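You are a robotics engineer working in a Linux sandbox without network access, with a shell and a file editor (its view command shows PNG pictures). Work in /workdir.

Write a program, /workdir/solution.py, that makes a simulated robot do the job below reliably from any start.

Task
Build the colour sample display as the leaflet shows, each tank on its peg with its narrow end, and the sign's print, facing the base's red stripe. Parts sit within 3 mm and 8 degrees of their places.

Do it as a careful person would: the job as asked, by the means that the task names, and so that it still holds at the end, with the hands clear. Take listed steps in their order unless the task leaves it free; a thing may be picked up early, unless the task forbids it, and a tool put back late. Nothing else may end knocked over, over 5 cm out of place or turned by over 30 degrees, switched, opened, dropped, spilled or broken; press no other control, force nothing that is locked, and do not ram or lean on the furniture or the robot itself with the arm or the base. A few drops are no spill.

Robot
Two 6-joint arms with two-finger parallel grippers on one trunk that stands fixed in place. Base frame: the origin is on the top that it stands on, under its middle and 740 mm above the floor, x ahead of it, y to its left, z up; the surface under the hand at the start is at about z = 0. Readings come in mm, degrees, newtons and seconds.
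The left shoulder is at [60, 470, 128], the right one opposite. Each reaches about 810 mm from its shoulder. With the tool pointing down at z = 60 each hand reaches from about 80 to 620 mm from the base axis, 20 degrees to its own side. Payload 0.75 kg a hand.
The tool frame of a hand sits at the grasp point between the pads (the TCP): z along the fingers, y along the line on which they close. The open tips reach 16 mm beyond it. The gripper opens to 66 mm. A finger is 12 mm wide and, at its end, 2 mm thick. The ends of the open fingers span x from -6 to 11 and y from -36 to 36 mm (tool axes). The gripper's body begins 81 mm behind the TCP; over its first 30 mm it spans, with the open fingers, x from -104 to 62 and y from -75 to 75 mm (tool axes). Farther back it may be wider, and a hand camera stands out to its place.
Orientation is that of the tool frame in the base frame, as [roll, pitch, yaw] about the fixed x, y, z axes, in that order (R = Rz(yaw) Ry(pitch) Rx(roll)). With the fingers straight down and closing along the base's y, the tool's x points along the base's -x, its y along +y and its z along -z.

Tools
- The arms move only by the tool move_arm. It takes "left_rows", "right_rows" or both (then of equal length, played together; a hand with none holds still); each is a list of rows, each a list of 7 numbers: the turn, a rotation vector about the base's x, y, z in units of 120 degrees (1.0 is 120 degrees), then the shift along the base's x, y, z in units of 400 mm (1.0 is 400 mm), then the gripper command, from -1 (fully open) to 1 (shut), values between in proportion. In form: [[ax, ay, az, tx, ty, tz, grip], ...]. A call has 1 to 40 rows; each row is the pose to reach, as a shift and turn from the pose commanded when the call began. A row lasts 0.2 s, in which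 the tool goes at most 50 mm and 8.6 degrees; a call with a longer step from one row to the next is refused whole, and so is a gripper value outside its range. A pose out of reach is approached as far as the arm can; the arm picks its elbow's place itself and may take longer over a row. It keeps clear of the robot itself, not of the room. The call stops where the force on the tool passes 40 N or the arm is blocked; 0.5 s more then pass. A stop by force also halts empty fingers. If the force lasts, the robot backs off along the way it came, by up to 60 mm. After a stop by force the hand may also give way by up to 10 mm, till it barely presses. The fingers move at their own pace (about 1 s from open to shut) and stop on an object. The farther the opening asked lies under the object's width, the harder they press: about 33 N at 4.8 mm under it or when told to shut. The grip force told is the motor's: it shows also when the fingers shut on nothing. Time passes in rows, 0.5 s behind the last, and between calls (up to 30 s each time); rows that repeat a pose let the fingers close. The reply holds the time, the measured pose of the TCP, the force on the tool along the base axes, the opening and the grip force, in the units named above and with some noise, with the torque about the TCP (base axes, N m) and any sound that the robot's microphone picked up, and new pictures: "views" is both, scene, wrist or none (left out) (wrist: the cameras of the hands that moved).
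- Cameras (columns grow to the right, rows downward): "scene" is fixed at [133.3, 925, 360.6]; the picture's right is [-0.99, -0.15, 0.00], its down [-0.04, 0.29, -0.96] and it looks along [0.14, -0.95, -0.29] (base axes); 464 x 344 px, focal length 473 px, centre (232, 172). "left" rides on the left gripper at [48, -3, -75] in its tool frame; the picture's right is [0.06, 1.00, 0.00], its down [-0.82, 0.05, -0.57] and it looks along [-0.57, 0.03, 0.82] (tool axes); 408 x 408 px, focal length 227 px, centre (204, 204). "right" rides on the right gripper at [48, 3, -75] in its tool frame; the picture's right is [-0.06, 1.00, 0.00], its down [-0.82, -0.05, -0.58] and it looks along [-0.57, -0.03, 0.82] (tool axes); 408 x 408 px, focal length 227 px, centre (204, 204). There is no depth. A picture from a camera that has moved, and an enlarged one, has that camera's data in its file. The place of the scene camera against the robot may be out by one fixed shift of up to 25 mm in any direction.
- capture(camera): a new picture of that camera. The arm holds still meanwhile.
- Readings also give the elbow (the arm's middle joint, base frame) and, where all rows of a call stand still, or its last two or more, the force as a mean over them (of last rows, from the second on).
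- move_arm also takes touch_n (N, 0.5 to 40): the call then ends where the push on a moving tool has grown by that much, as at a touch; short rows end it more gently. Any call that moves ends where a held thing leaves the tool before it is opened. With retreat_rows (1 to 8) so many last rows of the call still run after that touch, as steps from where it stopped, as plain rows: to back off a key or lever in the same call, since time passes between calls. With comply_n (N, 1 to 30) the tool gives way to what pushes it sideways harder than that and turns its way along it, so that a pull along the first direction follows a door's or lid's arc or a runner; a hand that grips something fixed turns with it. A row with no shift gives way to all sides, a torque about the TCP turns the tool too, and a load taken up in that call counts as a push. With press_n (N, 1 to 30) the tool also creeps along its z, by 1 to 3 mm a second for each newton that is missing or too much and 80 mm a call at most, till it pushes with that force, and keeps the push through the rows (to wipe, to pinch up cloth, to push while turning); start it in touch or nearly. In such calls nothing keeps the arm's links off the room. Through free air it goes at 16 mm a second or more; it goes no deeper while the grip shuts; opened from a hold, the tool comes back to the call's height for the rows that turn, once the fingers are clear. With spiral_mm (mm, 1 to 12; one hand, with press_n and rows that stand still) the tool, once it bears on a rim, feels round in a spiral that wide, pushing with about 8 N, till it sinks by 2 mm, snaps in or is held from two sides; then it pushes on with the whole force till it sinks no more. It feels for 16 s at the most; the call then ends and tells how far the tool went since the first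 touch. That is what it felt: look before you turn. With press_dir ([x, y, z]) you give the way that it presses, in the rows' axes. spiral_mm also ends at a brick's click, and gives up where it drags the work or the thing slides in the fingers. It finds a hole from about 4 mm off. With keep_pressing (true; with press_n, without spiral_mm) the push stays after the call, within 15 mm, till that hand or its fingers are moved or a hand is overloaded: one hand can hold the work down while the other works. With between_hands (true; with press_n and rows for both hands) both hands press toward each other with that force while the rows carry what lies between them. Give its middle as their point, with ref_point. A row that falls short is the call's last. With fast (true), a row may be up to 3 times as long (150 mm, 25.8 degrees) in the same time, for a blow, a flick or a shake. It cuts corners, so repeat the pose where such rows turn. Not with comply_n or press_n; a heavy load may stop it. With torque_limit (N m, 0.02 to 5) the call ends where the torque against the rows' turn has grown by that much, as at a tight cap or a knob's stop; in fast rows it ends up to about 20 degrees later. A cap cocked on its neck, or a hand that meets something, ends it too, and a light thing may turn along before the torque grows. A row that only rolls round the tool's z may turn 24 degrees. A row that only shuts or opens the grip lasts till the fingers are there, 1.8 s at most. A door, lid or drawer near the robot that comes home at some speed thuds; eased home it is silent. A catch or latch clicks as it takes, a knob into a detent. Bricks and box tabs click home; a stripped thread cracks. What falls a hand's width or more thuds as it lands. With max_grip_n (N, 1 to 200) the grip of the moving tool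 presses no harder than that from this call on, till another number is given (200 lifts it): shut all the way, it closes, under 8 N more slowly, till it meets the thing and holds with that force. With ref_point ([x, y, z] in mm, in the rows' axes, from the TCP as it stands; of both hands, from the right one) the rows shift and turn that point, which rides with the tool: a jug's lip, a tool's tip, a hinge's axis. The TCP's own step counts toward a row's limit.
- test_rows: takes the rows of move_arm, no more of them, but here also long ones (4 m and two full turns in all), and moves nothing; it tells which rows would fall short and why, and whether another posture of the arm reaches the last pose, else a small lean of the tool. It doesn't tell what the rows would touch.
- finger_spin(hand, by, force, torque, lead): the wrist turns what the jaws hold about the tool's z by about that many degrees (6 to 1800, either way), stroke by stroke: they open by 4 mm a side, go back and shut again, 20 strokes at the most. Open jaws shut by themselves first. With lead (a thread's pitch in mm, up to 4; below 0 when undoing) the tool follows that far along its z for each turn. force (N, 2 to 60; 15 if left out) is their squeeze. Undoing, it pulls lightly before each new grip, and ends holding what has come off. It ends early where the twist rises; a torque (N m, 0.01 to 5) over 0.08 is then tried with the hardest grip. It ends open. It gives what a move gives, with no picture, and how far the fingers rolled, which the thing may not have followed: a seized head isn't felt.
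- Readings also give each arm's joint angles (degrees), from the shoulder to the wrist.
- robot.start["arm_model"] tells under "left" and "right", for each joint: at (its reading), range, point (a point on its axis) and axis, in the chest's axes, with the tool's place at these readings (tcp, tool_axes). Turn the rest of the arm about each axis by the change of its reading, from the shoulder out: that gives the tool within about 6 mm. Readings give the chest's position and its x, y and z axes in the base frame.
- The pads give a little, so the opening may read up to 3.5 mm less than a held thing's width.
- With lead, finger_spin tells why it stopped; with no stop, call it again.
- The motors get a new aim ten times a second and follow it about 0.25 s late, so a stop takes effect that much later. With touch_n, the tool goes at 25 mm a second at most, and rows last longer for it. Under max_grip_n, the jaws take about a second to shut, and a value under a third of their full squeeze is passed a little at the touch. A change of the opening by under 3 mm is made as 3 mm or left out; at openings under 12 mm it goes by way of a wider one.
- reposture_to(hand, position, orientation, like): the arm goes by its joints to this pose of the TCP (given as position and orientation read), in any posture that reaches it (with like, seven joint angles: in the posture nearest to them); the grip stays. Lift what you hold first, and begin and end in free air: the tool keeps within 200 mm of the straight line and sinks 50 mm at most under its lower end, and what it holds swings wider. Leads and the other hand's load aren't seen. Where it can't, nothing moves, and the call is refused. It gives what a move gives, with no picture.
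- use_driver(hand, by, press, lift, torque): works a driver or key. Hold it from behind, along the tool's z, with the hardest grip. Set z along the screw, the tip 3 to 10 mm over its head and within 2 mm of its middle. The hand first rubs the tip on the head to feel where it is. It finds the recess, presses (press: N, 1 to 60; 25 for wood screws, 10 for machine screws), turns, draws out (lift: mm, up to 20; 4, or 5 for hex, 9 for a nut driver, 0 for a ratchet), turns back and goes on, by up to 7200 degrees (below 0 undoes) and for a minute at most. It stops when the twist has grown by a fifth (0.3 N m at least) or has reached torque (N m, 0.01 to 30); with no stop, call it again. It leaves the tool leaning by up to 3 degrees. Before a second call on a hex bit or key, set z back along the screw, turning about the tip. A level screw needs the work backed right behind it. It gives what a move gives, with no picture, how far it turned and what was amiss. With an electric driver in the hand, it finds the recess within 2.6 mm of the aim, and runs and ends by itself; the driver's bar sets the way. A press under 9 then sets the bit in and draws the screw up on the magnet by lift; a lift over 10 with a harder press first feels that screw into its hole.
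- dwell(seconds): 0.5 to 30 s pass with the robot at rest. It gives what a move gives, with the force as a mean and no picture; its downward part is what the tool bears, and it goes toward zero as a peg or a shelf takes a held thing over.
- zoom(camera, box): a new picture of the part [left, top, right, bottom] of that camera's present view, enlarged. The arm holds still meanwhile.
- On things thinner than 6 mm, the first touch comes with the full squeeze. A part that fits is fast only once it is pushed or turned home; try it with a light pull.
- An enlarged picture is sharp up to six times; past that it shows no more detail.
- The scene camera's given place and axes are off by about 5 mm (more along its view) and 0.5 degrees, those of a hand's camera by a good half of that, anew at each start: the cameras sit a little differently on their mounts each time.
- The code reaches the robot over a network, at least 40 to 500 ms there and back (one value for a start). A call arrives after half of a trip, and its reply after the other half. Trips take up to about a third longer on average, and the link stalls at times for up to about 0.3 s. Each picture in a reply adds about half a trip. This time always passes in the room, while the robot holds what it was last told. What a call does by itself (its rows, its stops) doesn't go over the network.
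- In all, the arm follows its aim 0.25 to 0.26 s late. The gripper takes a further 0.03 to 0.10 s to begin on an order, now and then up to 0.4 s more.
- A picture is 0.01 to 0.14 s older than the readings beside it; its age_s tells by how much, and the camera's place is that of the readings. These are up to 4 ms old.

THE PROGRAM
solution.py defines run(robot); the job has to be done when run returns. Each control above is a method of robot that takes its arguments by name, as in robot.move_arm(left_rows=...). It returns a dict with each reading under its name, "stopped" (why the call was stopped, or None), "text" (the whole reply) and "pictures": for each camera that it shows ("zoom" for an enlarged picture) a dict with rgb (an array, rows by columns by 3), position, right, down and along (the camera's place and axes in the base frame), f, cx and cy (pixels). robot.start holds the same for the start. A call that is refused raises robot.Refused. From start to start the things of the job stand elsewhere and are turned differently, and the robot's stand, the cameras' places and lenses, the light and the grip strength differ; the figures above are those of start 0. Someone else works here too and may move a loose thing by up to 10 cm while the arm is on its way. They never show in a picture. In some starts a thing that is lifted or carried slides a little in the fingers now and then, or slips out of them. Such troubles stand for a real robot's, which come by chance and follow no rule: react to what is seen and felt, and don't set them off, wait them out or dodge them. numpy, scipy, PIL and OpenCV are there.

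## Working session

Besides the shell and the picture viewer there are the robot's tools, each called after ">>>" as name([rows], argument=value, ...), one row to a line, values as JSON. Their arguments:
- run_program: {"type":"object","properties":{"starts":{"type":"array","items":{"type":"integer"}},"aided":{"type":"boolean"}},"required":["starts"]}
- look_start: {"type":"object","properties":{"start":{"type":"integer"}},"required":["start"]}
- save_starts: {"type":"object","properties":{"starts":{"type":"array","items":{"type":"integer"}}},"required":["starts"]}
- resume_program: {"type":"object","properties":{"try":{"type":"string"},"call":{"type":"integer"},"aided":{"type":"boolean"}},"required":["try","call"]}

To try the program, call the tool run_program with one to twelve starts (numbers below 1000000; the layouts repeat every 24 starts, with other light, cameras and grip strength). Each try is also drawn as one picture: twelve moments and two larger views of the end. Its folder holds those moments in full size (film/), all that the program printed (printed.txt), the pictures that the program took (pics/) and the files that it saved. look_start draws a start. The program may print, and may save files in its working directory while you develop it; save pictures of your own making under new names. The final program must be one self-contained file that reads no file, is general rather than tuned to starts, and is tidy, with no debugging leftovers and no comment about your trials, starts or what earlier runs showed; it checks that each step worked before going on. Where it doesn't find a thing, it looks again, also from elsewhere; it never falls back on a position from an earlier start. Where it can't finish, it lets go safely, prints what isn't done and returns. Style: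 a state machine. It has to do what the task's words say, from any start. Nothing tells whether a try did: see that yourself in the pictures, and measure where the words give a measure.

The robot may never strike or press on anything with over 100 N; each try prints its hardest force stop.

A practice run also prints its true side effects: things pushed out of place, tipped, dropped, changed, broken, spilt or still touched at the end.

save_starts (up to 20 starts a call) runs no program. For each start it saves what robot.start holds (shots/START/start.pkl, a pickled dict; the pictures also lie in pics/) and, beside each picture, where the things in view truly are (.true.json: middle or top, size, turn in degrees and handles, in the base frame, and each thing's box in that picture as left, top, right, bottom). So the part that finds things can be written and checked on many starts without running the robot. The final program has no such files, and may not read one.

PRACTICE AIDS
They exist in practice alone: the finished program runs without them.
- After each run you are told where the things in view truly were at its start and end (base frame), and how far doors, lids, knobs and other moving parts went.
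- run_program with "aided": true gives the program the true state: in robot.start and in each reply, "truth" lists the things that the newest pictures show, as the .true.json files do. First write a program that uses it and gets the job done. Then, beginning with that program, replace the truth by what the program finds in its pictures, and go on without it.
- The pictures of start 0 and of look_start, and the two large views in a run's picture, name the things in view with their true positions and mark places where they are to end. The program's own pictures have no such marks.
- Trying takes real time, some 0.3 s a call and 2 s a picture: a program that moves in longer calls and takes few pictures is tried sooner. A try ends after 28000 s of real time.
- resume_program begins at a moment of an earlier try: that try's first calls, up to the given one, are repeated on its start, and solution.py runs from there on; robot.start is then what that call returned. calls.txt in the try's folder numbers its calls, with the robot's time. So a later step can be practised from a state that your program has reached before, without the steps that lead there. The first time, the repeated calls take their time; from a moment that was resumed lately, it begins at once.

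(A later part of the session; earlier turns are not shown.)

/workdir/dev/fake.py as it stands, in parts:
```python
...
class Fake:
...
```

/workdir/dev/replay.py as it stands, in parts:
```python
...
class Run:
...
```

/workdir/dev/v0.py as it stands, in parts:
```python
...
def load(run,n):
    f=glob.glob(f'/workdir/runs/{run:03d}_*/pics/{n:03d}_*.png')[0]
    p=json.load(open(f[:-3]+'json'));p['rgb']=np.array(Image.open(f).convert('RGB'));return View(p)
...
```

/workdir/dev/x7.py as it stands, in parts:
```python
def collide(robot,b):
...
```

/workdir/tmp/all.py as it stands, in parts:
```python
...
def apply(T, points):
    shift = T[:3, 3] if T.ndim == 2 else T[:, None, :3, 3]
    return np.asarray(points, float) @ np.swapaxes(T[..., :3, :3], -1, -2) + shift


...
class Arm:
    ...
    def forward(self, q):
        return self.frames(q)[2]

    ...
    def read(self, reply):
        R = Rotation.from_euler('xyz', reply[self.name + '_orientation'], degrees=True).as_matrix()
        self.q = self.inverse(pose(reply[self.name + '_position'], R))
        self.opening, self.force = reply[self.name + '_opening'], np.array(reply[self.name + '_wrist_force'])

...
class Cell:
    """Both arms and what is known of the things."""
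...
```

```bash
cd /workdir && cat src/j_gauge.py src/k_hands.py src/l_builder.py
```

```text
# ----------------------------------------------------------------------------------------------
# Gauging a part against the display. Turns and shifts are given as (degrees, mm).
# ----------------------------------------------------------------------------------------------
PLAY = {BASE: (0, 0), PANEL: ((0.15, 1, 0.5), (0.5, 0.5, 0.2)), SHELF: ((0.5, 0.1, 0.25), (0.6, 0.6, 0.2))}
DRIFT, CAMERA_PLAY = ((0.02, 0.02, 0.2), (0.7, 0.7, 0.05)), (0.2, 1.0)


class DisplayMoved(Setback):
    """The display does not show where it stood."""


class Gauging:
    """The part's fit and its place as one camera sees them, and how far the part's key points are from theirs.

    Tabs and pegs centre a part that is down on them, and the frame sways with the hand. Only the sign can be down
    and yet adrift along its slots.
    """

    def __init__(self, part, fit, place):
        keys = FITTINGS[part.shape].keys
        offsets = apply(inv(place) @ fit.T, keys) - keys
        self.fit, self.T, self.place = fit, fit.T, place
        self.lowest, self.height = np.sort(offsets[:, 2])
        self.aside, self.turn = np.linalg.norm(offsets[:, :2], axis=1).max(), norm(difference(fit.T, place)[:3])
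        self.adrift = abs(offsets[0, 0]) * (part.shape is SIGN)

    def home(self, allowance=0.0):
        return self.height < 2.8 + allowance and self.adrift < 1.4 + allowance and self.aside < 7 and self.turn < 7


class Gauge:
    def __init__(self, cell):
        self.cell = cell

    def frame(self, part):
        """The base, panels and shelves that stand round the part: the things, and their bodies."""
        cell = self.cell
        things = [thing for thing in cell.panels + cell.shelves if thing.seated and thing is not part]
        slots = [x for x in SLOTS if all(thing.place[0, 3] != x for thing in things)]
        return [cell.base] + things, [(base_shape(slots), cell.base.T)] + [thing.body for thing in things]

    def post_observer(self, arm, part, place, worker):
        """Takes a free arm to where its camera best shows the part at its place. False if there is no such spot."""
        def worth(camera):
            way = unit(camera.eye - keys.mean(0))
            errors = [pose_error(camera, shape, T, others + [(part.shape, above)] + frame, keys, across)
                      for shape, T in [(part.shape, above)] + bearers]
            beside_own = norm(np.cross(way, unit(own_eye - keys.mean(0)))) if part.shape is TANK else 1
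            return np.clip(2 * way[2], 0.05, 1) ** 3 * beside_own / (0.3 + norm(errors)) ** 2

        cell, fitting = self.cell, FITTINGS[part.shape]
        things, frame = self.frame(part)
        above, others = shifted(place, (fitting.depth + 10) * Z), cell.bodies(part, *things)
        own_eye = arm.other.camera_at(worker[-1])[:3, 3]
        keys, across = apply(above, fitting.keys), np.diag(fitting.weights) @ place[:3, :3].T
        bearers = [frame[k] for k in set(nearest_bodies(apply(place, fitting.keys), frame))]
        arm.set_opening(MAX_OPENING)
        qs = cell.viewpoints(arm, keys.mean(0)[None], (230, 430), 120)
        for q in worker if len(qs) else []:
            qs = qs[gaps(arm.spheres(qs, MAX_OPENING), arm.other.bodies(q), 60.0) > 2 * MARGIN]
        return cell.go_to_best(arm, qs[:60], worth)

    def look(self, part, arms):
        """These arms' views of the part and of what stands round it."""
        cell, (shape, T) = self.cell, part.body
        nearby = np.vstack([apply(P, body.skin) for body, P in self.frame(part)[1]])
        nearby = nearby[np.linalg.norm(nearby - apply(T, shape.middle), axis=1) < (110 if shape is TANK else 220)]
        return [cell.look(arm, np.vstack([round_about(part, 8), nearby])) for arm in arms]

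    def gauge(self, part, place, views, spread):
        """Fits the part and the display together, and follows the display if it has shifted a little.

        What may be off: the part by its spread, the display, each piece of it, and each camera. A part that is held
        goes with the first view's camera.
        """
        def pieces(part_pose):
            return [(view, *body, [(shape, part_pose), *frame[:k], *frame[k + 1:], *others], drift + plays[k] - camera)
                    for view, camera in zip(views, cameras) for k, body in enumerate(frame)]

        cell, (shape, T) = self.cell, part.body
        (things, frame), base, centre = self.frame(part), cell.base.T, T[:3, 3]
        others, origin = cell.bodies(part, *things), pose(centre)
        spreads = ([spread, play(origin, *DRIFT, base)] + [play(origin, *PLAY[thing.shape], thing.T) for thing in things]
                   + [play(origin, *CAMERA_PLAY, view.T) for view in views])
        (own, drift), plays, cameras = np.split(np.eye(len(spreads)), [2, 2 + len(things)])
        carrier = drift if part.holder is None else cameras[0]

        x, whole = np.zeros((len(spreads), 6)), Group([(body, inv(base) @ P) for body, P in frame])
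        for view, camera in zip(views, cameras):
            fit = locate([view], whole, base, play(base, 0.3, 1.8, origin), [(shape, T)] + others, 0.7)
            if fit.quality < 0.4 and fit.score < -30:
                raise DisplayMoved('the display is not where it was')
            x -= np.outer(camera, difference(fit.T @ inv(base) @ origin, origin))
        x = relate(pieces(T), spreads, x, centre, (3, 2))[0]

        carried = motion(carrier @ x, centre) @ T
        fit = locate_widely([view.moved(motion(camera @ x, centre)) for view, camera in zip(views, cameras)],
                            shape, carried, spread, frame + others)
        x[0] = difference(fit.T, carried)
        spreads[0] = spread * max(0.5, np.sqrt(x[0] @ information_of(spread) @ x[0]) / 2)
        sightings = [(view, shape, T, frame + others, own + carrier - camera) for view, camera in zip(views, cameras)]
        x, covariance, agreements = relate(sightings + pieces(fit.T), spreads, x, centre, (3, 2, 2))

        keys = apply(place, FITTINGS[shape].keys)
        ends = np.array([apply(motion((drift + plays[k] - cameras[0]) @ x, centre), key)
                         for key, k in zip(keys, nearest_bodies(keys, frame))])
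        yaw = np.cross(unit(keys[1] - keys[0]), unit(ends[1] - ends[0]))[2] / RAD
        cell.move_display(motion(drift @ x, centre) @ base)
        fit = Fit(motion((own + carrier - cameras[0]) @ x, centre) @ T, covariance[:6, :6],
                  np.concatenate(agreements[:len(views)]))
        return Gauging(part, fit, motion(np.r_[yaw * Z, (ends - keys).mean(0)], keys.mean(0)) @ place)

    def confirm(self, part, arms):
        """Whether these arms' cameras show a part that no hand holds at home. Its pose is brought up to date."""
        def gauged(turn, shift):
            part.T = place = self.cell.base.T @ part.place
            return self.gauge(part, place, views, play(place, turn, shift, place))

        part.T, part.seated = self.cell.base.T @ part.place, False
        views = self.look(part, arms)
        seen = gauged((1, 1, 2), (1.5, 1, 0.5))
        if seen.fit.quality < 0.6 or not seen.home(0.8):
            free = gauged(4, 3)
            seen = free if free.fit.quality > seen.fit.quality + 0.1 or not seen.home(0.8) else seen
        part.seated = seen.fit.quality > 0.45 and seen.home(0.8)
        part.T = self.cell.base.T @ part.place if part.seated else seen.T
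        return part.seated


def nearest_bodies(points, bodies):
    return np.argmin([shape.distances(apply(inv(T), points)) for shape, T in bodies], 0)


def locate_widely(views, shape, T, spread, others=()):
    """The shape's fit within the spread, or beyond it if the fit there is clearly better."""
    fit = locate(views, shape, T, spread, others, 0.72)
    if fit.quality < 0.7 or fit.weakest < 0.3:
        wider = locate(views, shape, T, 3 * spread, others, 0.9)
        if wider.quality + 0.1 * wider.weakest > fit.quality + 0.1 * fit.weakest + 0.08:
            return wider
    return fit


# ----------------------------------------------------------------------------------------------
# Handling: picking a part up, passing it on, and seating it. A step that doesn't work raises a Setback.
# ----------------------------------------------------------------------------------------------
PAD_KEYS = PAD + np.outer((-12, 12), X)
SKEW_IN_FINGERS = {PANEL: (0.6, 0.5), SIGN: (0.5, 0.5), SHELF: (2.5, 0.5), TANK: (2, 3)}
SEATING_TRIES = 7


def squared(hold, grasp):
    """The grasp as flat pads allow it: the hold's own, slid and turned in their plane only."""
    slide = pose(-PAD) @ inv(hold.grasp) @ grasp @ pose(PAD)
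    turn = ry(np.degrees(np.arctan2(slide[0, 2], slide[2, 2])))
    return hold.grasp @ pose(PAD + slide[:3, 3] * (1, 0, 1), turn) @ pose(-PAD)


def expect_slide(part, turn=0.0, shift=0.0):
    """Sets the held part square between the pads, and returns how it may have slid there, with some more play."""
    arm, (roll, yaw) = part.holder, SKEW_IN_FINGERS[part.shape]
    arm.grasp = squared(arm.hold, arm.grasp)
    return play(part.body[1], np.array([roll, 5, yaw]) + turn, np.array([3.5, 0.6, 3.5]) + shift, arm.tool @ pose(PAD))


class Hands:
    def __init__(self, cell, scout, planner):
        self.cell, self.scout, self.planner, self.gauge = cell, scout, planner, Gauge(cell)

    def reach(self, arm, tool):
        """Travels to a pose from which close work begins, and to which the hand goes back after it."""
        if not self.cell.travel(arm, arm.joints_for(tool)):
            raise Setback('no free way')
        arm.way_out = tool

    def withdraw(self, arm):
        way_out, arm.way_out = arm.way_out, None
        if way_out is not None:
            arm.go(way_out, 0.5)

    def close_on(self, part, T, hold, tool, up):
        """Brings the open fingers in along -up to the tool pose and shuts them on the part at T."""
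        arm = hold.arm
        arm.go(shifted(tool, 9 * up), 0.5)
        if arm.settle(tool, PAD_KEYS, up, 1.4) > 4.5:
            raise Setback('the fingers did not get round the part')
        arm.set_opening(0)
        if not arm.grips(hold.width):
            raise Setback('the fingers did not shut on the part')
        arm.part, arm.hold, arm.grasp, part.holder = part, hold, squared(hold, inv(T) @ arm.tool), arm

    def let_go(self, arm):
        arm.relax()
        part, arm.part = arm.part, None
        if part.holder is arm:
            part.T, part.holder = part.body[1], None
        arm.set_opening(opening_for(arm.hold.width))

    def check_grip(self, arm):
        if not arm.grips(arm.hold.width):
            raise Setback('the part has left the fingers')

    def pick(self, part, hold):
        arm = hold.arm
        arm.set_opening(opening_for(hold.width))
        for _ in range(3):
            planned, up = part.T, upward(part.T)
            self.reach(arm, shifted(off_the_table(planned @ hold.grasp, hold.width), HOVER * up))
            view = self.cell.look(arm, round_about(part, 12))
            if not self.scout.recognise(part, view, [planned], lambda T: 0.6 * part.kind.spread(T)):
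                raise Setback('the part is not where it was')
            if norm(difference(part.T @ hold.grasp, planned @ hold.grasp)) < 10:
                break
        tool = off_the_table(part.T @ hold.grasp, hold.width)
        arm.way_out = shifted(tool, HOVER * up)
        self.close_on(part, part.T, hold, tool, up)
        part.source = part.T
        arm.go(shifted(tool, 20 * up), 0.3)
        self.withdraw(arm)
        self.check_grip(arm)

    def hand_over(self, part, meeting, take):
        giver, taker = part.holder, take.arm
        taker.set_opening(opening_for(take.width))
        self.reach(giver, meeting @ giver.grasp)
        giver.way_out = None
        self.reach(taker, part.body[1] @ take.grasp @ pose(-HOVER * Z))
        self.check_grip(giver)
        view, spread = self.cell.look(taker, round_about(part, 12)), expect_slide(part, 0.5, 1.5)
        fit = locate_widely([view], *part.body, spread)
        if fit.quality < 0.45:
            raise Setback('the part does not show in the other hand')
        giver.grasp, tool = inv(fit.T) @ giver.tool, fit.T @ take.grasp
        spheres = placed(tool[None], hand_spheres(opening_for(take.width)))
        if gaps(spheres, giver.bodies())[0] < 4 or taker.room(tool) < 1:
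            raise Setback('the part has slid too far for this hold')
        taker.way_out = tool @ pose(-HOVER * Z)
        self.close_on(part, fit.T, take, tool, -tool[:3, 2])
        taker.way_out, giver.way_out = None, giver.tool @ pose(-HOVER * Z)
        self.let_go(giver)
        self.withdraw(giver)
        self.check_grip(taker)

    def set_down(self, part, spot):
        arm = part.holder
        self.reach(arm, shifted(spot @ arm.grasp, HOVER * Z))
        self.check_grip(arm)
        view, spread = self.cell.look(arm, round_about(part, 10)), expect_slide(part)
        fit = locate_widely([view], *part.body, spread)
        if fit.quality > 0.5:
            arm.grasp = squared(arm.hold, inv(fit.T) @ arm.tool)
        tool = off_the_table(spot @ arm.grasp, arm.hold.width)
        arm.go(shifted(tool, 10 * Z), 0.4)
        arm.press(shifted(tool, -2 * Z), PAD_KEYS)
        self.let_go(arm)
        part.T = spot
        self.withdraw(arm)

    def seat(self, part, place):
        """Puts the part in, gauging it against the display on the way, and lets go once it is home."""
        def tool_at(height, aside=0):
            return shifted(seen.place @ arm.grasp, cell.base.T[:3, :3] @ (fitting.approach(height) + aside))

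        def gauged():
            self.check_grip(arm)
            views, spread = self.gauge.look(part, arms), expect_slide(part)
            gauging = self.gauge.gauge(part, cell.base.T @ spot, views, spread)
            if gauging.fit.quality < 0.45 or gauging.fit.found < 15:
                raise Setback('the part does not show in the hand')
            arm.grasp = inv(gauging.T) @ arm.tool
            return gauging

        def post_observer():
            stages = [arm.joints_for(shifted(place @ arm.grasp, height * Z)) for height in (HOVER, 0)]
            if len(arms) == 1 and self.gauge.post_observer(arm.other, part, place, stages):
                arms.append(arm.other)

        cell, arm, fitting = self.cell, part.holder, FITTINGS[part.shape]
        arms, spot, depth = [arm], inv(cell.base.T) @ place, fitting.depth
        self.reach(arm, shifted(place @ arm.grasp, cell.base.T[:3, :3] @ fitting.approach(HOVER)))
        if part.shape is not TANK:
            post_observer()
        seen = gauged()
        for attempt in range(SEATING_TRIES):
            if not self.planner.can_leave(arm, part, place):
                raise Setback('the part has slid too far for this hold')
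            arm.way_out = tool_at(HOVER)
            arm.go(tool_at(depth + 14), 0.5)
            if attempt == 1:
                post_observer()
            seen, aside = gauged(), (attempt > 1) * cell.rng.normal(0, 0.9, 3) * fitting.weights * (1, 1, 0)
            keys = apply(inv(arm.grasp), fitting.keys)
            arm.settle(tool_at(depth + 2.5, aside), keys, Z, 0.9)
            arm.press(tool_at(0 if depth < 15 else depth - 8, aside), keys)
            seen = gauged()
            for _ in range(3):
                if seen.home() or seen.height > depth - 3.5 or seen.aside > 8:
                    break
                if seen.height < 3:
                    arm.go(shifted(arm.tool, 5 * Z), 0.3)
                arm.press(tool_at(0), apply(inv(arm.grasp), fitting.keys))
                seen = gauged()
            if seen.home():
                break
            arm.go(shifted(arm.tool, (depth + 2 - min(seen.lowest, depth - 3)) * Z), 0.3)
        else:
            raise Setback('the part does not go in')
        self.let_go(arm)
        self.withdraw(arm)
        if not self.gauge.confirm(part, arms):
            raise Setback('the part is not home')


# ----------------------------------------------------------------------------------------------
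# The job, as a state machine: each state is a method that returns the next one
# ----------------------------------------------------------------------------------------------
SURVEY_VIEWS, SIGHTINGS, MAX_SETBACKS = 6, 8, 8


class Builder:
    def __init__(self, robot):
        self.cell = Cell(robot)
        self.scout = Scout(self.cell)
        self.planner = Planner(self.cell, self.scout)
        self.hands = Hands(self.cell, self.scout, self.planner)
        self.part = self.plan = None
        self.setbacks, self.abandoned = collections.Counter(), {}

    def run(self):
        state = self.survey
        while state is not None:
            try:
                state = state()
            except Setback as setback:
                state = self.recover(setback)

    # Getting ready
    def survey(self):
        for arm in self.cell.arms:
            self.scout.survey(arm, SURVEY_VIEWS)
        return self.calibrate

    def calibrate(self):
        cell, scout = self.cell, self.scout
        calibration = scout.first_sighting()
        if calibration is None or not all(scout.calibrate(arm, calibration, SIGHTINGS) for arm in cell.arms[::-1]):
            raise Setback('the base was not seen well enough')
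        cell.base.T = calibration.base()
        for view in scout.views:
            view.follow_calibration()
        return self.take_stock

    def take_stock(self):
        cell, scout = self.cell, self.scout
        scout.measure_walls()
        cell.leaflet.T = scout.identify(cell.leaflet, scout.views)
        if not scout.find_rack(list(zip(cell.panels + [cell.sign], IN_RACK))):
            raise Setback('the rack was not found')
        for part in cell.shelves + sorted(cell.tanks, key=lambda tank: tank.colour in SHADES):
            part.T = scout.identify(part, scout.views)
        return self.choose_part

    # One part after the other, in the leaflet's order
    def choose_part(self):
        cell = self.cell
        frame_stands = not any(part in self.abandoned for part in cell.panels + cell.shelves)
        self.plan = None
        self.part = next((part for part in cell.parts if not part.seated and part not in self.abandoned), None)
        return self.find_part if self.part is not None and frame_stands else self.finish

    def find_part(self):
        part, cell = self.part, self.cell
        if not self.scout.find(part):
            self.setbacks[part] += MAX_SETBACKS // 3
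            raise Setback('it was not found')
        found, place = part.T, cell.base.T @ part.place
        if norm(found[:3, 3] - place[:3, 3]) < 5:
            if self.hands.gauge.confirm(part, [self.scout.looked_last]):
                return self.choose_part
            part.T = found
        return self.make_plan

    def find_display(self):
        cell, stood = self.cell, self.cell.base.T
        found = self.scout.find(cell.base)
        cell.move_display(pose(cell.base.T[:3, 3] * (1, 1, 0) + BASE_TOP * Z, rz(yaw_of(cell.base.T))) if found else stood)
        return self.find_part if self.part.holder is None else self.make_plan

    def make_plan(self):
        self.plan = self.planner.plan(self.part)
        if self.plan is None:
            self.setbacks[self.part] += 1
            raise Setback('there is no way to take it to its place')
        if self.part.holder is None:
            return self.pick
        return self.hand_over if self.plan.taker else self.relay if self.plan.relay else self.seat

    def pick(self):
        self.hands.pick(self.part, self.plan.hold)
        return self.make_plan

    def hand_over(self):
        self.hands.hand_over(self.part, self.plan.goal, self.plan.taker)
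        return self.make_plan

    def relay(self):
        self.hands.set_down(self.part, self.plan.goal)
        return self.find_part

    def seat(self):
        self.hands.seat(self.part, self.plan.goal)
        return self.choose_part

    # When a step fails
    def recover(self, setback):
        """Frees the hands from their close work, and picks the state in which to go on."""
        part = self.part
        self.setbacks[part] += 1
        if self.plan is not None:
            self.planner.failed.append((part, self.plan.hold))
            self.plan = None
        for arm in self.cell.arms:
            try:
                if arm.part is not None and not arm.grips(arm.hold.width):
                    self.hands.let_go(arm)
                    if part.holder is None:
                        part.near, part.T = part.T, part.source
                elif arm.part is None and arm.grip == 1:
                    arm.set_opening(opening_for(arm.opening + 5))
                self.hands.withdraw(arm)
            except Setback:
                self.setbacks[part] += 1
        if self.setbacks[part] > MAX_SETBACKS:
            self.abandoned[part] = str(setback)
            return self.finish if part is None else self.put_aside
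        if part is None:
            return self.survey if self.cell.base.T is None else self.take_stock
        if isinstance(setback, DisplayMoved):
            return self.find_display
        return self.find_part if part.holder is None else self.make_plan

    def put_aside(self):
        """Puts a part that can't be placed back where it came from, or on the table."""
        part, arm = self.part, self.part.holder
        if arm is not None and self.setbacks[part] < MAX_SETBACKS + 4:
            spots = [part.source, *self.planner.spots(part, [arm])[:60]]
            spot = next((spot for spot in spots if self.planner.can_leave(arm, part, spot)), None)
            if spot is not None:
                self.hands.set_down(part, spot)
        return self.choose_part if part.holder is None else self.finish

    def finish(self):
        for arm in self.cell.arms:
            try:
                self.cell.travel(arm, PARKED)
            except Setback as setback:
                print(f'The {arm.name} arm was not parked: {setback}.')
        for part in self.cell.parts:
            if not part.seated:
                print(f'Not done: {part.name}, {self.abandoned.get(part, "as an earlier step is not done")}.')


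def run(robot):
    Builder(robot).run()
```

```bash
cd /workdir && cat dev/x6.py dev/x7.py dev/replay.py dev/sm.py dev/ed.py dev/build.py dev/s1.py dev/q1.py; cat dev/rec.py
```

```text
# development harness: traces what the program does
import time,pickle,traceback,os
np.set_printoptions(precision=1,suppress=True,linewidth=220)
TR=open('trace.txt','w');CTX={'t':0,'n':0}
def say(*a): print(f"[{CTX['n']} {CTX['t']:.0f}s]",*a,file=TR,flush=True)
class Rec2(Recorder):
    def _put(s,name,kw,r):
        if name!='start': CTX['n']+=1
        CTX['t']=r.get('time',CTX['t']);CTX['last']=r;CTX.setdefault('tr',{}).update({'display base':t for t in r.get('truth') or [] if 'display base' in t['name']});super()._put(name,kw,r)
def wrap(owner,name,after=None,before=None):
    f=owner[name] if isinstance(owner,dict) else getattr(owner,name)
    def g(*a,**k):
        if before: before(*a,**k)
        t=time.process_time();r=f(*a,**k)
        if after: after(r,time.process_time()-t,*a,**k)
        return r
    g.__name__=name
    if isinstance(owner,dict): owner[name]=g
    else: setattr(owner,name,g)
def P(T): return 'None' if T is None else f'{T[:3,3]} y{yaw_of(T):.1f} t{tilt_of(T):.1f}'
def snapshot(b):
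    c=b.cell
    return dict(arms=[{k:getattr(a,k) for k in('errors','slop','wood','grasp','q','aim','grip','opening','way_out')}|{'part':a.part and c.things.index(a.part)}|(dict(held=a.hold.grasp,width=a.hold.width,firm=a.hold.firm) if a.hold else {}) for a in c.arms],
                things=[(t.T,t.seated) for t in c.things],walls=c.walls.T,part=b.part and c.things.index(b.part),plain=b.scout.plain,more=[(t.source,t.near) for t in c.things])
def instrument(robot,b):
    c=b.cell
    for st in 'survey calibrate take_stock choose_part find_part find_display make_plan pick hand_over relay seat put_aside review finish'.split():
        if hasattr(Builder,st): wrap(Builder,st,before=lambda s,st=st:(robot.note('state',st,CTX['n'],snapshot(s)),say('==',st,s.part.name if s.part else '') if st not in('choose_part','make_plan') else 0))
    wrap(Builder,'recover',before=lambda s,e:say('!!! SETBACK',e,'openings',[a.opening for a in c.arms]))
    def looked(v,t,cell,arm,points=None): v.n=CTX['n'];robot.note('view',arm.name,v.q,arm.opening,arm.other.q,arm.other.opening,v.n,snapshot(b))
    wrap(Cell,'look',looked)
    wrap(Scout,'identify',lambda r,t,s,th,V,*a:say(' identify',th.name,P(r),f'{t:.1f}s'))
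    wrap(Scout,'recognise',lambda r,t,s,th,v,G,sp:say(' recognise',th.name,r,P(th.T),'d',difference(th.T,G[0]),'q',CTX['q'][-len(G):],f'{t:.1f}s'))
    CTX['q']=[]
    def located(f,t,V,shape,T,*a,**k):
        CTX['q'].append(round(f.quality,2))
        if c.base.T is not None: robot.note('fit',[getattr(v,'n',0) for v in V],[v.T for v in V],next((n for n in('PANEL','SHELF','SIGN','TANK','BASE','LEAFLET') if globals()[n] is shape),'GROUP'),T,f.T,f.quality,CTX['n'])
        CTX.setdefault('fits',[]).append((f,T))
    wrap(globals(),'locate',located)
    def measured(G,t,g,part,place,views,sp):
        F=CTX['fits'][CTX['f0']:];rel=difference(inv(G.place)@G.T,np.eye(4));f=G.fit
        robot.note('measure',c.things.index(part),f.T,G.place,CTX['n'])
        say('  gauge',' '.join(f'a{x.quality:.2f}/{x.found:.0f}/{norm(apply(x.T@inv(T),f.T[:3,3])-f.T[:3,3]):.1f}' for x,T in F[:len(views)]),f'q {f.quality:.2f}/{f.found:.0f} slid',difference(f.T,CTX['T0']),'rel',rel,'true',TRUE(part,G.T),f'{t:.1f}s')
    def TRUE(part,T):
        key={PANEL:'side panel',SHELF:'pegged',SIGN:'header'}.get(part.shape,part.colour+' sample');tr=CTX.get('tr',{})
        ts=[t for t in CTX['last'].get('truth') or [] if key in t['name']]
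        if not ts or 'display base' not in tr: return ''
        t=min(ts,key=lambda t:norm(np.array(t['centre'])-apply(T,part.shape.middle)));bs=tr['display base'];B=pose(np.array(bs['centre'])+10*Z,rz(bs['yaw']))
        return apply(inv(B),t['centre'])-apply(part.place,np.array([0,0,13.4]) if part.shape is TANK else part.shape.middle),t['tilt']
    wrap(Gauge,'gauge',measured,lambda g,part,*a:CTX.update(f0=len(CTX.get('fits',[])),T0=part.body[1]))
    wrap(Gauge,'confirm',lambda r,t,*a:say('  confirm',r))
    wrap(Planner,'plan',lambda p,t,s,part:say(' plan',None if p is None else (f'{p.cost:.1f}',p.hold.arm.name,'H' if p.taker else 'R' if p.relay else 'D',p.hold.width,apply(p.hold.grasp,PAD),f'lean {180-tilt_of(p.hold.grasp):.0f}',f'goal {p.goal[:3,3]}'),f'{t:.1f}s'))
    def mark(*a,**k): CTX['n0']=CTX['n']
    wrap(Arm,'settle',lambda r,t,a,T,k,up,tol:say('  settle',CTX['n']-CTX['n0'],f'steps, off {r:.1f} F {a.force@up:.1f}'),mark)
    wrap(Arm,'press',lambda r,t,a,T,k:say('  press',CTX['n']-CTX['n0'],'steps',a.misses(T,k,Z)[0].mean(0),f'{a.misses(T,k,Z)[1]:.1f}','F',a.force),mark)
    wrap(Hands,'close_on',lambda r,t,h,p,T,hold,*a:say('  closed',hold.arm.opening))
    wrap(Gauge,'post_observer',lambda r,t,*a:say('  observer',r,f'{t:.1f}s'))
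    wrap(Scout,'calibrate',lambda r,t,s,arm,cal,n:say(' calibrated',arm.name,r,len(cal.sightings[arm]),P(cal.base())))
    wrap(Scout,'measure_walls',lambda r,t,s:say(' walls',c.walls.T[:2,3]))
    wrap(Cell,'travel',lambda r,t,*a:r or say('  travel failed',f'{t:.1f}s'))
def run(robot):
    robot=Rec2(robot);b=Builder(robot);instrument(robot,b)
    if 'cell' in globals().get('HOOKS',{}): HOOKS['cell'](robot,b)
    try: b.run()
    except Exception: traceback.print_exc(file=TR);raise
    finally: robot.note('state','end',CTX['n'],snapshot(b));say('END',sum(p.seated for p in b.cell.parts),f'cpu {time.process_time():.0f}')
def collide(robot,b):
    c=b.cell;a=c.right;a.follow(PARKED[None]);out=[];rng=c.rng
    for i in range(100000):
        if len(out)>=1100: break
        if len(out)<700: r,az=rng.uniform(105,200),rng.uniform(-50,110)*RAD;p=a.shoulder*(1,1,0)+(r*np.cos(az),r*np.sin(az),rng.uniform(5,220))
        else: p=rng.uniform((40,-220,5),(200,60,250))
        T=pose(p,upright(rng.uniform(-180,180),rng.uniform(-45,55),rng.uniform(-35,35)))
        if a.room(T)<3: continue
        x=difference(T,a.forward(a.aim))/([120]*3+[400]*3)
        try: r=robot._r.test_rows(right_rows=[[*map(float,x),-1.0]])
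        except robot.Refused as e: say(e);continue
        out.append((T,a.inverse(T),r['text']))
    pickle.dump(out,open('collide.pkl','wb'))
def drops(robot,b):
    c=b.cell;rng=np.random.default_rng(int(robot.start['left_position'][0]*10))
    def true(part): return next((t for t in CTX['last'].get('truth') or [] if part.colour+' sample' in t['name']),None)
    for part in c.tanks:
        for trial in range(4):
            try:
                b.part=part
                if not b.scout.find(part): break
                hs=[(a,b.planner.usable(a,part,part.T,FITTINGS[TANK].holds[0])) for a in c.arms];hs=[(a,h) for a,h in hs if len(h.poses)]
                if not hs: break
                a,h=min(hs,key=lambda x:x[1].costs[0]);b.hands.pick(part,h.hold(a))
                spot=next(T for T in b.planner.spots(part,[a]) if b.planner.can_leave(a,part,T) and gaps(placed(T[None],np.zeros((1,4))),c.obstacles(part),99)[0]>45)
                for _ in range(50):
                    tool=nudge(shifted(spot@a.grasp,rng.uniform(70,130)*Z),np.r_[rng.normal(0,12+12*trial,2),0,0,0,0])
                    if a.room(tool)>5 and c.clearance(a,a.joints_for(tool)[None])[0]>10: break
                b.hands.reach(a,tool);a.way_out=None;T0=part.body[1];b.hands.let_go(a);robot.dwell(seconds=2);part.T=spot
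                t=None
                for k in range(3):
                    qs=c.viewpoints(a,part.T[None,:3,3],(300,420) if t is None else (170,330),40)
                    v=c.look_from_best(a,qs,lambda cam:rng.random(),None if t is None else round_about(part,25));t=true(part) or t
                    if t: part.T=pose(np.array(t['centre'])*(1,1,0),rz(t['yaw']))
                    if t and t['tilt']<10: break
                say('DROP',part.name,f'h {T0[2,3]:.0f} tilt {tilt_of(T0):.0f}',t,t and norm(t['centre'][:2]-T0[:2,3]))
                if t is None or t['tilt']>10:
                    for k in range(3):
                        c.look_from_best(a,c.viewpoints(a,part.T[None,:3,3],(170,330),40),lambda cam:rng.random(),round_about(part,25))
                        robot.note('fallen',c.things.index(part),CTX['n'],true(part))
                    break
            except (Setback,StopIteration) as e:
                say('setback',e)
                for a in c.arms:
                    if a.part: b.hands.let_go(a)
                    b.hands.withdraw(a)
def hook(robot,b):
    if abs(robot.start['left_position'][0]-287.5)<0.3 and abs(robot.start['right_position'][0]-318.2)<0.3: b.survey=lambda:collide(robot,b)
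    else: b.choose_part=lambda:drops(robot,b)
HOOKS={'cell':hook}
"""rebuilds cell state and views from a run's log"""
from fake import *
class Run:
    def __init__(s,run):
        s.L=log.read(run);s.start=int(str(run).split('_')[1]);s.calls=[None];s.views={};s.states=[];s.measures=[];s.fits=[]
        for n,k,r in s.L[1:]:
            if n!='note': s.calls.append((n,k,r))
            elif k[0]=='view': s.views[k[6]]=k
            elif k[0]=='state': s.states.append(k)
            elif k[0]=='measure': s.measures.append(k)
            elif k[0]=='fit': s.fits.append(k)
        f=Fake(0);f.start=s.L[0][2];f.r=dict(f.start);s.robot=f;s.cell=Cell(f)
    def restore(s,snap,c=None):
        c=c or s.cell
        for t,(T,seated) in zip(c.things,snap['things']): t.T,t.seated,t.holder=T,seated,None
        for a,d in zip(c.arms,snap['arms']):
            for k,v in d.items():
                if k!='part': setattr(a,k,v)
            a.part=None if d['part'] is None else c.things[d['part']]
            if a.part:
                a.part.holder=a;G=a.grasp;y=np.round(G[:3,1]);Rr=Rotation.align_vectors([y],[G[:3,1]])[0].as_matrix()@G[:3,:3];p=apply(G,PAD)*(1-abs(y))
                a.hold=Hold(a,d.get('held',pose(p-Rr@PAD,Rr)),d['width'],d.get('firm',True))
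        for t,m in zip(c.things,snap.get('more',[])): t.source,t.near=m[:2]
        c.walls.T=snap['walls'];s.part=None if snap['part'] is None else c.things[snap['part']];s.plain=snap['plain']
        return c
    def view(s,n):
        k=s.views[n];c=s.restore(k[7]);a=c.left if k[1]=='left' else c.right
        v=View(a,list(s.calls[n][2]['pictures'].values())[0]);v.truth=s.calls[n][2].get('truth');v.n=n;return v
    def truth(s,n,name):
        return [t for t in s.calls[n][2].get('truth') or [] if name in t['name']]
"""seating tries and final offsets per run"""
import sys,re,glob
for d in sorted(glob.glob(f'/workdir/runs/{int(sys.argv[1]):03d}_start*'),key=lambda d:int(d.split('start')[1])):
    L=open(d+'/trace.txt').read().splitlines();out=[];tries={};cur=None;st=None;last='';sign=''
    for l in L:
        m=re.search(r'== (\w+) ?(.*)',l)
        if m: st,cur=m.groups()
        if st=='seat' and ' settle ' in l: tries[cur]=tries.get(cur,0)+1
        if ' gauge ' in l: last=l
        if 'confirm True' in l:
            out.append(f"{cur[:2]}{tries.pop(cur,0)}")
            if cur=='sign': sign=last[last.index('rel'):][:95]
    print(d.split('/')[-1][4:],' '.join(out),sign,'setbacks',sum('SETBACK' in l for l in L),L[-1][-28:])
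def sub(p,a,b,n=1):
    p='/workdir/src/'+p if '/' not in p else p
    s=open(p).read();assert a in s,(p,a);open(p,'w').write(s.replace(a,b,n))
def between(p,a,b,new):
    p='/workdir/src/'+p if '/' not in p else p
    s=open(p).read();i=s.index(a);j=len(s) if b is None else s.index(b,i);open(p,'w').write(s[:i]+new+s[j:])
import sys,glob
src=''.join(open(f).read() for f in sorted(glob.glob('/workdir/src/*.py')))
if len(sys.argv)>1:
    src+='\n\n'+open('/workdir/dev/rec.py').read()+''.join('\n\n'+open(a).read() for a in sys.argv[1:])
open('/workdir/solution.py','w').write(src)
from replay import *
for run in sys.argv[1:]:
    R=Run(run);c=R.cell
    for i,cl in enumerate(R.calls):
        if cl and cl[0]=='move_arm' and any('out of reach' in k for k in cl[2]):
            n,k,r=cl;a=c.left if 'left_rows' in k else c.right;a.read(r);a.errors*=0
            T=a.forward(a.q);up,fo,_=a.frames(a.q)
            print(run,i,a.name,a.q,r[a.name+'_joint angles'],[v for kk,v in r.items() if 'out of reach' in kk][0][-60:])
            sp=placed(T[None],hand_spheres(a.opening))
            print('   tcp-sh',T[:3,3]-a.shoulder*(1,1,0),'z axis',T[:3,2],'x',T[:3,0],'fix',gaps(sp,[(FIXTURES,np.eye(4))],99),'own',a.own_gaps(a.q[None],a.opening), 'wrist',(T[:3,3]-HAND*T[:3,2]-a.shoulder))
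"""plans every part of every layout from the true places, with noise"""
from fake import *
LAY=pickle.load(open('/workdir/tmp/layouts.pkl','rb'))
def setup(s,seed=0):
    f=Fake(s);c=Cell(f);sc=Scout(c);T=LAY[s];g=lambda n:[t for t in T if n in t['name']];rng=np.random.default_rng(seed);c.rng=rng
    P=lambda t,z:pose((*(t['centre'][:2]+rng.normal(0,1.5,2)),z),rz(t['yaw']+rng.normal(0,.5)))
    for a in c.arms: a.slop=0;a.errors=rng.normal(size=len(ERROR_SPREAD))*ERROR_SPREAD*0.7
    c.base.T=P(g('base')[0],20);c.sign.T=P(g('sign')[0],4);c.rack.T=c.sign.T@inv(IN_RACK[2])
    for p,R in zip(c.panels,IN_RACK): p.T=c.rack.T@R
    for p,t in zip(c.shelves,g('pegged')):
        p.T=P(t,max(6,t['centre'][2]-1.2))
        if t['tilt']>2:
            r=min((apply(inv(p.T),np.array(x['centre'])) for x in g('rest')),key=norm);a=t['tilt']+rng.normal(0,1)
            p.T=p.T@pose(R=rx(a*np.sign(r[1])) if a>13 else ry(-a*np.sign(r[0])) if abs(r[0])>50 else rx(a*np.sign(r[1])))
    for p in c.tanks: t=g(p.colour+' sample')[0];p.T=P(t,0)
    c.leaflet.T=P(g('leaflet')[0],0)@pose((0,-95,0)) if g('leaflet') else pose((LEAF.get(s,(570,0))+(0,)),rz(-90))
    c.walls.T=pose((785,min(-585,min(p.T[1,3] for p in c.tanks)-85),0))
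    rests=[(solid_shape(grid((-85,85),(-18,18),(0,16))),P(t,0)) for t in g('rest')]
    sc.bare=lambda pts:np.all([sh.distances(apply(inv(T),pts.reshape(-1,3)))>8 for sh,T in rests],0).reshape(pts.shape[:-1])
    if s in TRUE: c.leaflet.T,c.walls.T=TRUE[s]
    return c,sc,Planner(c,sc)
LEAF={};TRUE=pickle.load(open('/workdir/tmp/true_room.pkl','rb')) if os.path.exists('/workdir/tmp/true_room.pkl') else {}
if __name__=='__main__':
  for s in map(int,sys.argv[1:]):
   for seed in range(int(os.environ.get('N',2))):
    c,sc,pl=setup(s,seed);out=[];t=time.time()
    for p in c.parts:
        plan=pl.plan(p)
        out.append('NONE' if plan is None else f"{plan.hold.arm.name[0]}{'H' if plan.taker else 'R' if plan.relay else ''}{plan.cost:.0f}")
        p.T=c.base.T@p.place
    print(s,' '.join(out),f'{time.time()-t:.0f}s',flush=True)
class Recorder:
    """development only: logs every call"""
    def __init__(s, robot):
        s._r = robot; s.start = robot.start; s.Refused = robot.Refused
        s._f = open('log.pkl', 'wb'); s._put('start', {}, robot.start)
    def _put(s, name, kw, r):
        import pickle, zlib
        d = dict(r)
        d['pictures'] = {c: {**{k: v for k, v in p.items() if k != 'rgb'}, 'crc': zlib.crc32(p['rgb'][::7, ::7].tobytes())} for c, p in r.get('pictures', {}).items()}
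        pickle.dump((name, kw, d), s._f); s._f.flush()
    def note(s, *a):
        import pickle
        pickle.dump(('note', a, {}), s._f); s._f.flush()
    def __getattr__(s, name):
        def call(**kw):
            r = getattr(s._r, name)(**kw); s._put(name, kw, r); return r
        return call
```

```bash
cd /workdir/dev && cat s4.py s5.py; python3 s1.py 16_10 16_14 16_18 14_4 2>&1 | head -40
```

```text
from fake import *
import re,collections
D=pickle.load(open('/workdir/runs/017_start0/collide.pkl','rb'));c=Cell(Fake(0));a=c.right;a.slop=0
def cls(t): return 0 if t.startswith('every') else 1 if "robot's body" in t and 'another posture' not in t else -1
for name,S in(('shoulder',D[:700]),('trunk',D[700:])):
    S=[(T,q,cls(t),t) for T,q,t in S if cls(t)>=0];T=np.array([s[0] for s in S]);y=np.array([s[2] for s in S]);q=np.array([s[1] for s in S])
    print(name,len(S),y.sum())
    if name=='shoulder':
        best=[]
        for b0 in range(0,140,10):
          for b1 in range(b0,260,20):
            for x in (-20,-10,0,10):
              for top in range(60,400,20):
                pts=apply(T,np.array([(x,0,-b) for b in np.linspace(b0,b1,6)]))-a.shoulder*(1,1,0)
                d=np.sqrt(pts[...,0]**2+pts[...,1]**2+np.maximum(pts[...,2]-top,0)**2).min(1)
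                o=np.argsort(d);err=np.cumsum(y[o]==0)+(y.sum()-np.cumsum(y[o]));k=err.argmin();best.append((err[k],b0,b1,x,top,d[o][k],d[y==1].max(),d[y==0].min()))
        for b in sorted(best)[:6]: print(b)
        sp=a.spheres(q,44);g=np.minimum(gaps(sp,[(FIXTURES,np.eye(4))],99),a.own_gaps(q,44));print('mine',np.sort(g[y==1])[-20:],np.percentile(g[y==0],[1,10,30,50]))
    else:
        sp=a.spheres(q,44);g=gaps(sp,[(FIXTURES,np.eye(4))],99);print('mine',np.sort(g[y==1])[-30:],np.sort(g[y==0])[:30])
        for s,gg in zip(S,g):
            if s[2]==1 and gg>0: print(s[0][:3,3],s[0][:3,2],s[1],gg,s[3][60:120])
from fake import *
D=pickle.load(open('/workdir/runs/017_start0/collide.pkl','rb'));c=Cell(Fake(0));a=c.right;a.slop=0
def cls(t): return 0 if t.startswith('every') else 1 if "robot's body" in t and 'another posture' not in t else -1
S=[(T,q,cls(t),t) for T,q,t in D[:700] if cls(t)>=0];T=np.array([s[0] for s in S]);y=np.array([s[2] for s in S]);q=np.array([s[1] for s in S])
up,fo,_=a.frames(q);feat={}
def seg(P,A,B):
    t=np.clip(((P-A)*(B-A)).sum(-1)/(((B-A)**2).sum(-1)+1e-9),0,1);return np.linalg.norm(P-A-t[:,None]*(B-A),axis=1)
sh=a.shoulder*(1,1,0)
for b in range(-10,210,10):
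  for x in range(-100,61,20):
   for yy in (0,30,60):
    Ps=[apply(T,np.array([(x,s*yy,-b)]))[:,0] for s in(-1,1)]
    for top in range(0,200,20):
        feat['base',b,x,yy,top]=np.min([seg(P,sh+0*P,sh+top*Z+0*P) for P in Ps],0)
        feat['cyl',b,x,yy,top]=np.min([np.hypot(np.maximum(np.hypot(*(P-sh)[:,:2].T)-80,0),np.maximum(P[:,2]-top,0)) for P in Ps],0)
        feat['box',b,x,yy,top]=np.min([np.linalg.norm(np.maximum(abs(P-sh)-(80,80,top),0),axis=1) for P in Ps],0)
    feat['upper',b,x,yy]=np.min([seg(P,up[:,:3,3],fo[:,:3,3]) for P in Ps],0)
left=y==1
for it in range(7):
    k=max(feat,key=lambda k:(left&(feat[k]<np.sort(feat[k][y==0])[1])).sum());th=np.sort(feat[k][y==0])[1];n=(left&(feat[k]<th)).sum();left&=~(feat[k]<th);print(k,th,n,left.sum())
16_10 346 right [ 40.77  -7.76 144.79 -17.06  68.4  -22.06] [40.8, -7.8, 0.0, 144.9, -17.1, 68.4, -22.1] uld meet the robot's body; short by 12.0 mm and 0.0 degrees)
   tcp-sh [144.   52.2  39. ] z axis [-0.12 -0.47 -0.88] x [-0.26 -0.83  0.48] fix [11] own [17.47] wrist [168.87 145.59  85.77]
16_10 354 right [ 43.49  -2.65 141.59 -19.09  76.66 161.73] [43.4, -2.7, 0.0, 141.6, -19.1, 76.7, 161.7] uld meet the robot's body; short by 17.0 mm and 0.0 degrees)
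   tcp-sh [141.3  46.4  48.9] z axis [-0.17 -0.6  -0.78] x [ 0.24  0.74 -0.63] fix [15] own [21.25] wrist [176.05 167.02  76.25]
16_10 363 right [ 41.65  -7.01 144.85 -17.26  67.59 -21.6 ] [41.6, -7.1, 0.0, 144.9, -17.3, 67.6, -21.7] ould meet the robot's body; short by 7.0 mm and 0.0 degrees)
   tcp-sh [144.2  54.9  35.9] z axis [-0.12 -0.47 -0.88] x [-0.25 -0.84  0.48] fix [11] own [19.67] wrist [167.26 148.78  82.66]
16_10 366 right [ 39.21 -16.23 140.78 -15.04  79.96 -26.23] [39.3, -16.3, 0.0, 140.8, -15.1, 80.1, -26.2] ould meet the robot's body; short by 5.0 mm and 7.0 degrees)
   tcp-sh [141.8  49.8  86.4] z axis [-0.15 -0.45 -0.88] x [-0.28 -0.84  0.47] fix [44] own [5.93] wrist [170.81 139.33 134.54]
16_10 372 right [ 44.83  -0.79 142.29 -19.64  74.04 163.12] [44.7, -0.8, 0.0, 142.3, -19.6, 74.0, 163.0] ould meet the robot's body; short by 7.0 mm and 0.0 degrees)
   tcp-sh [141.1  49.2  38.5] z axis [-0.15 -0.61 -0.78] x [ 0.23  0.74 -0.63] fix [10] own [18.19] wrist [171.74 170.72  66.01]
16_10 380 right [ 41.02 -10.89 144.22 -16.61  71.56 -22.29] [41.0, -10.9, 0.0, 144.3, -16.7, 71.5, -22.4] ould meet the robot's body; short by 7.0 mm and 0.0 degrees)
   tcp-sh [142.2  51.9  52.6] z axis [-0.12 -0.46 -0.88] x [-0.28 -0.83  0.48] fix [17] own [12.12] wrist [165.99 144.4   99.99]
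16_14 442 right [ -25.35  -14.6   146.15   12.54   66.09 -151.03] [-25.4, -14.6, 0.0, 146.2, 12.6, 66.0, -151.1] uld meet the robot's body; short by 11.0 mm and 0.0 degrees)
   tcp-sh [151.5 -27.9  47.3] z axis [-0.18  0.3  -0.94] x [ 0.45 -0.82 -0.35] fix [21] own [7.91] wrist [186.63 -88.44 106.34]
16_18 357 right [106.5    0.52 143.83 -19.87  71.55 -18.1 ] [106.5, 0.5, 0.0, 143.9, -19.9, 71.6, -18.2] ould meet the robot's body; short by 8.0 mm and 0.0 degrees)
   tcp-sh [ 25.1 142.1  28.3] z axis [ 0.46 -0.43 -0.78] x [ 0.57 -0.53  0.63] fix [9] own [17.9] wrist [-67.33 227.34  55.67]
16_18 366 right [106.66  -7.59 143.07 -20.05  79.66 157.35] [106.7, -7.6, 0.0, 143.1, -20.0, 79.6, 157.3] uld meet the robot's body; short by 12.0 mm and 0.0 degrees)
   tcp-sh [ 29.2 137.4  64.2] z axis [ 0.48 -0.41 -0.78] x [-0.59  0.51 -0.63] fix [24] own [5.94] wrist [-65.88 220.1   91.35]
14_4 543 right [ 38.78 -17.77 149.5  -10.73  56.67 -37.46] [38.7, -17.8, 0.0, 149.5, -10.8, 56.7, -37.5] ould meet the robot's body; short by 9.0 mm and 1.0 degrees)
   tcp-sh [145.6  77.1  36.8] z axis [-0.01 -0.21 -0.98] x [-0.12 -0.97  0.21] fix [24] own [11.04] wrist [147.38 118.4  104.18]
14_4 551 right [ 38.08 -22.6  148.68 -10.43  62.4  141.49] [38.0, -22.6, 0.0, 148.7, -10.4, 62.4, 141.4] ould meet the robot's body; short by 3.0 mm and 0.0 degrees)
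   tcp-sh [141.3  70.   56. ] z axis [-0.01 -0.21 -0.98] x [ 0.14  0.97 -0.21] fix [26] own [4.77] wrist [143.38 112.34 123.15]
14_4 559 right [ 40.23 -17.96 149.44 -11.18  57.01 -36.63] [40.2, -18.0, 0.0, 149.4, -11.2, 57.1, -36.7] ould meet the robot's body; short by 7.0 mm and 0.0 degrees)
   tcp-sh [144.3  79.5  37.9] z axis [ 0.   -0.21 -0.98] x [-0.11 -0.97  0.21] fix [24] own [10.96] wrist [144.23 121.99 105.03]
```

```bash
cd /workdir/dev && cat > s6.py <<'E'
from replay import *
D=pickle.load(open('/workdir/runs/017_start0/collide.pkl','rb'));c=Cell(Fake(0));a=c.right;a.slop=0
def cls(t): return 0 if t.startswith('every') else 1 if "robot's body" in t and 'another posture' not in t else -1
S=[(T,q,cls(t),t) for T,q,t in D[:700] if cls(t)>=0];T=np.array([s[0] for s in S]);y=np.array([s[2] for s in S]);q=np.array([s[1] for s in S])
stops=[]
for run in '16_10 16_14 16_18 14_4'.split():
    R=Run(run)
    for i,cl in enumerate(R.calls):
        if cl and cl[0]=='move_arm' and any('out of reach' in k for k in cl[2]):
            b=R.cell.right;b.read(cl[2]);stops.append(b.q)
stops=np.array(stops);Ts=a.forward(stops)
from scipy.optimize import differential_evolution
sh=a.shoulder*(1,1,0)
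def gap(T,p):
    r1,r2,y1,y2,z1,z2,x2,R,top,x1=p
    P=apply(T,np.array([(x1,s*y1,z1) for s in(-1,1)]+[(x2,s*y2,z2) for s in(-1,1)]))-sh
    d=np.hypot(np.maximum(np.hypot(P[...,0],P[...,1])-R,0),np.maximum(P[...,2]-top,0))
    return (d-[r1,r1,r2,r2]).min(1)
def loss(p):
    g=gap(T,p);return np.where(y==1,np.maximum(g,0),np.maximum(-g,0)).clip(0,8).sum()+2*abs(gap(Ts,p)).sum()
r=differential_evolution(loss,[(10,110),(20,130),(0,50),(0,70),(-30,15),(-130,-40),(-30,30),(20,110),(20,140),(-15,15)],seed=1,maxiter=300,tol=1e-4)
print(r.x,r.fun);g=gap(T,r.x);print(np.sort(g[y==1])[-12:],np.sort(g[y==0])[:12],gap(Ts,r.x))
E
python3 s6.py
```

```text
[ 21.04  44.27  31.22  37.09   1.47 -56.89  -0.94 103.15  81.06   5.33] 59.6430144270516
[-1.16 -1.14 -1.06 -0.73 -0.55 -0.06  0.03  0.03  0.14  1.6   3.01 11.57] [-1.74 -1.54 -0.11  0.    0.08  0.28  0.4   0.57  0.59  0.66  0.73  1.14] [ 0.    1.34  0.74 -0.    0.    0.01  0.21 -8.17 -8.15 -1.65  0.   -1.45]
```

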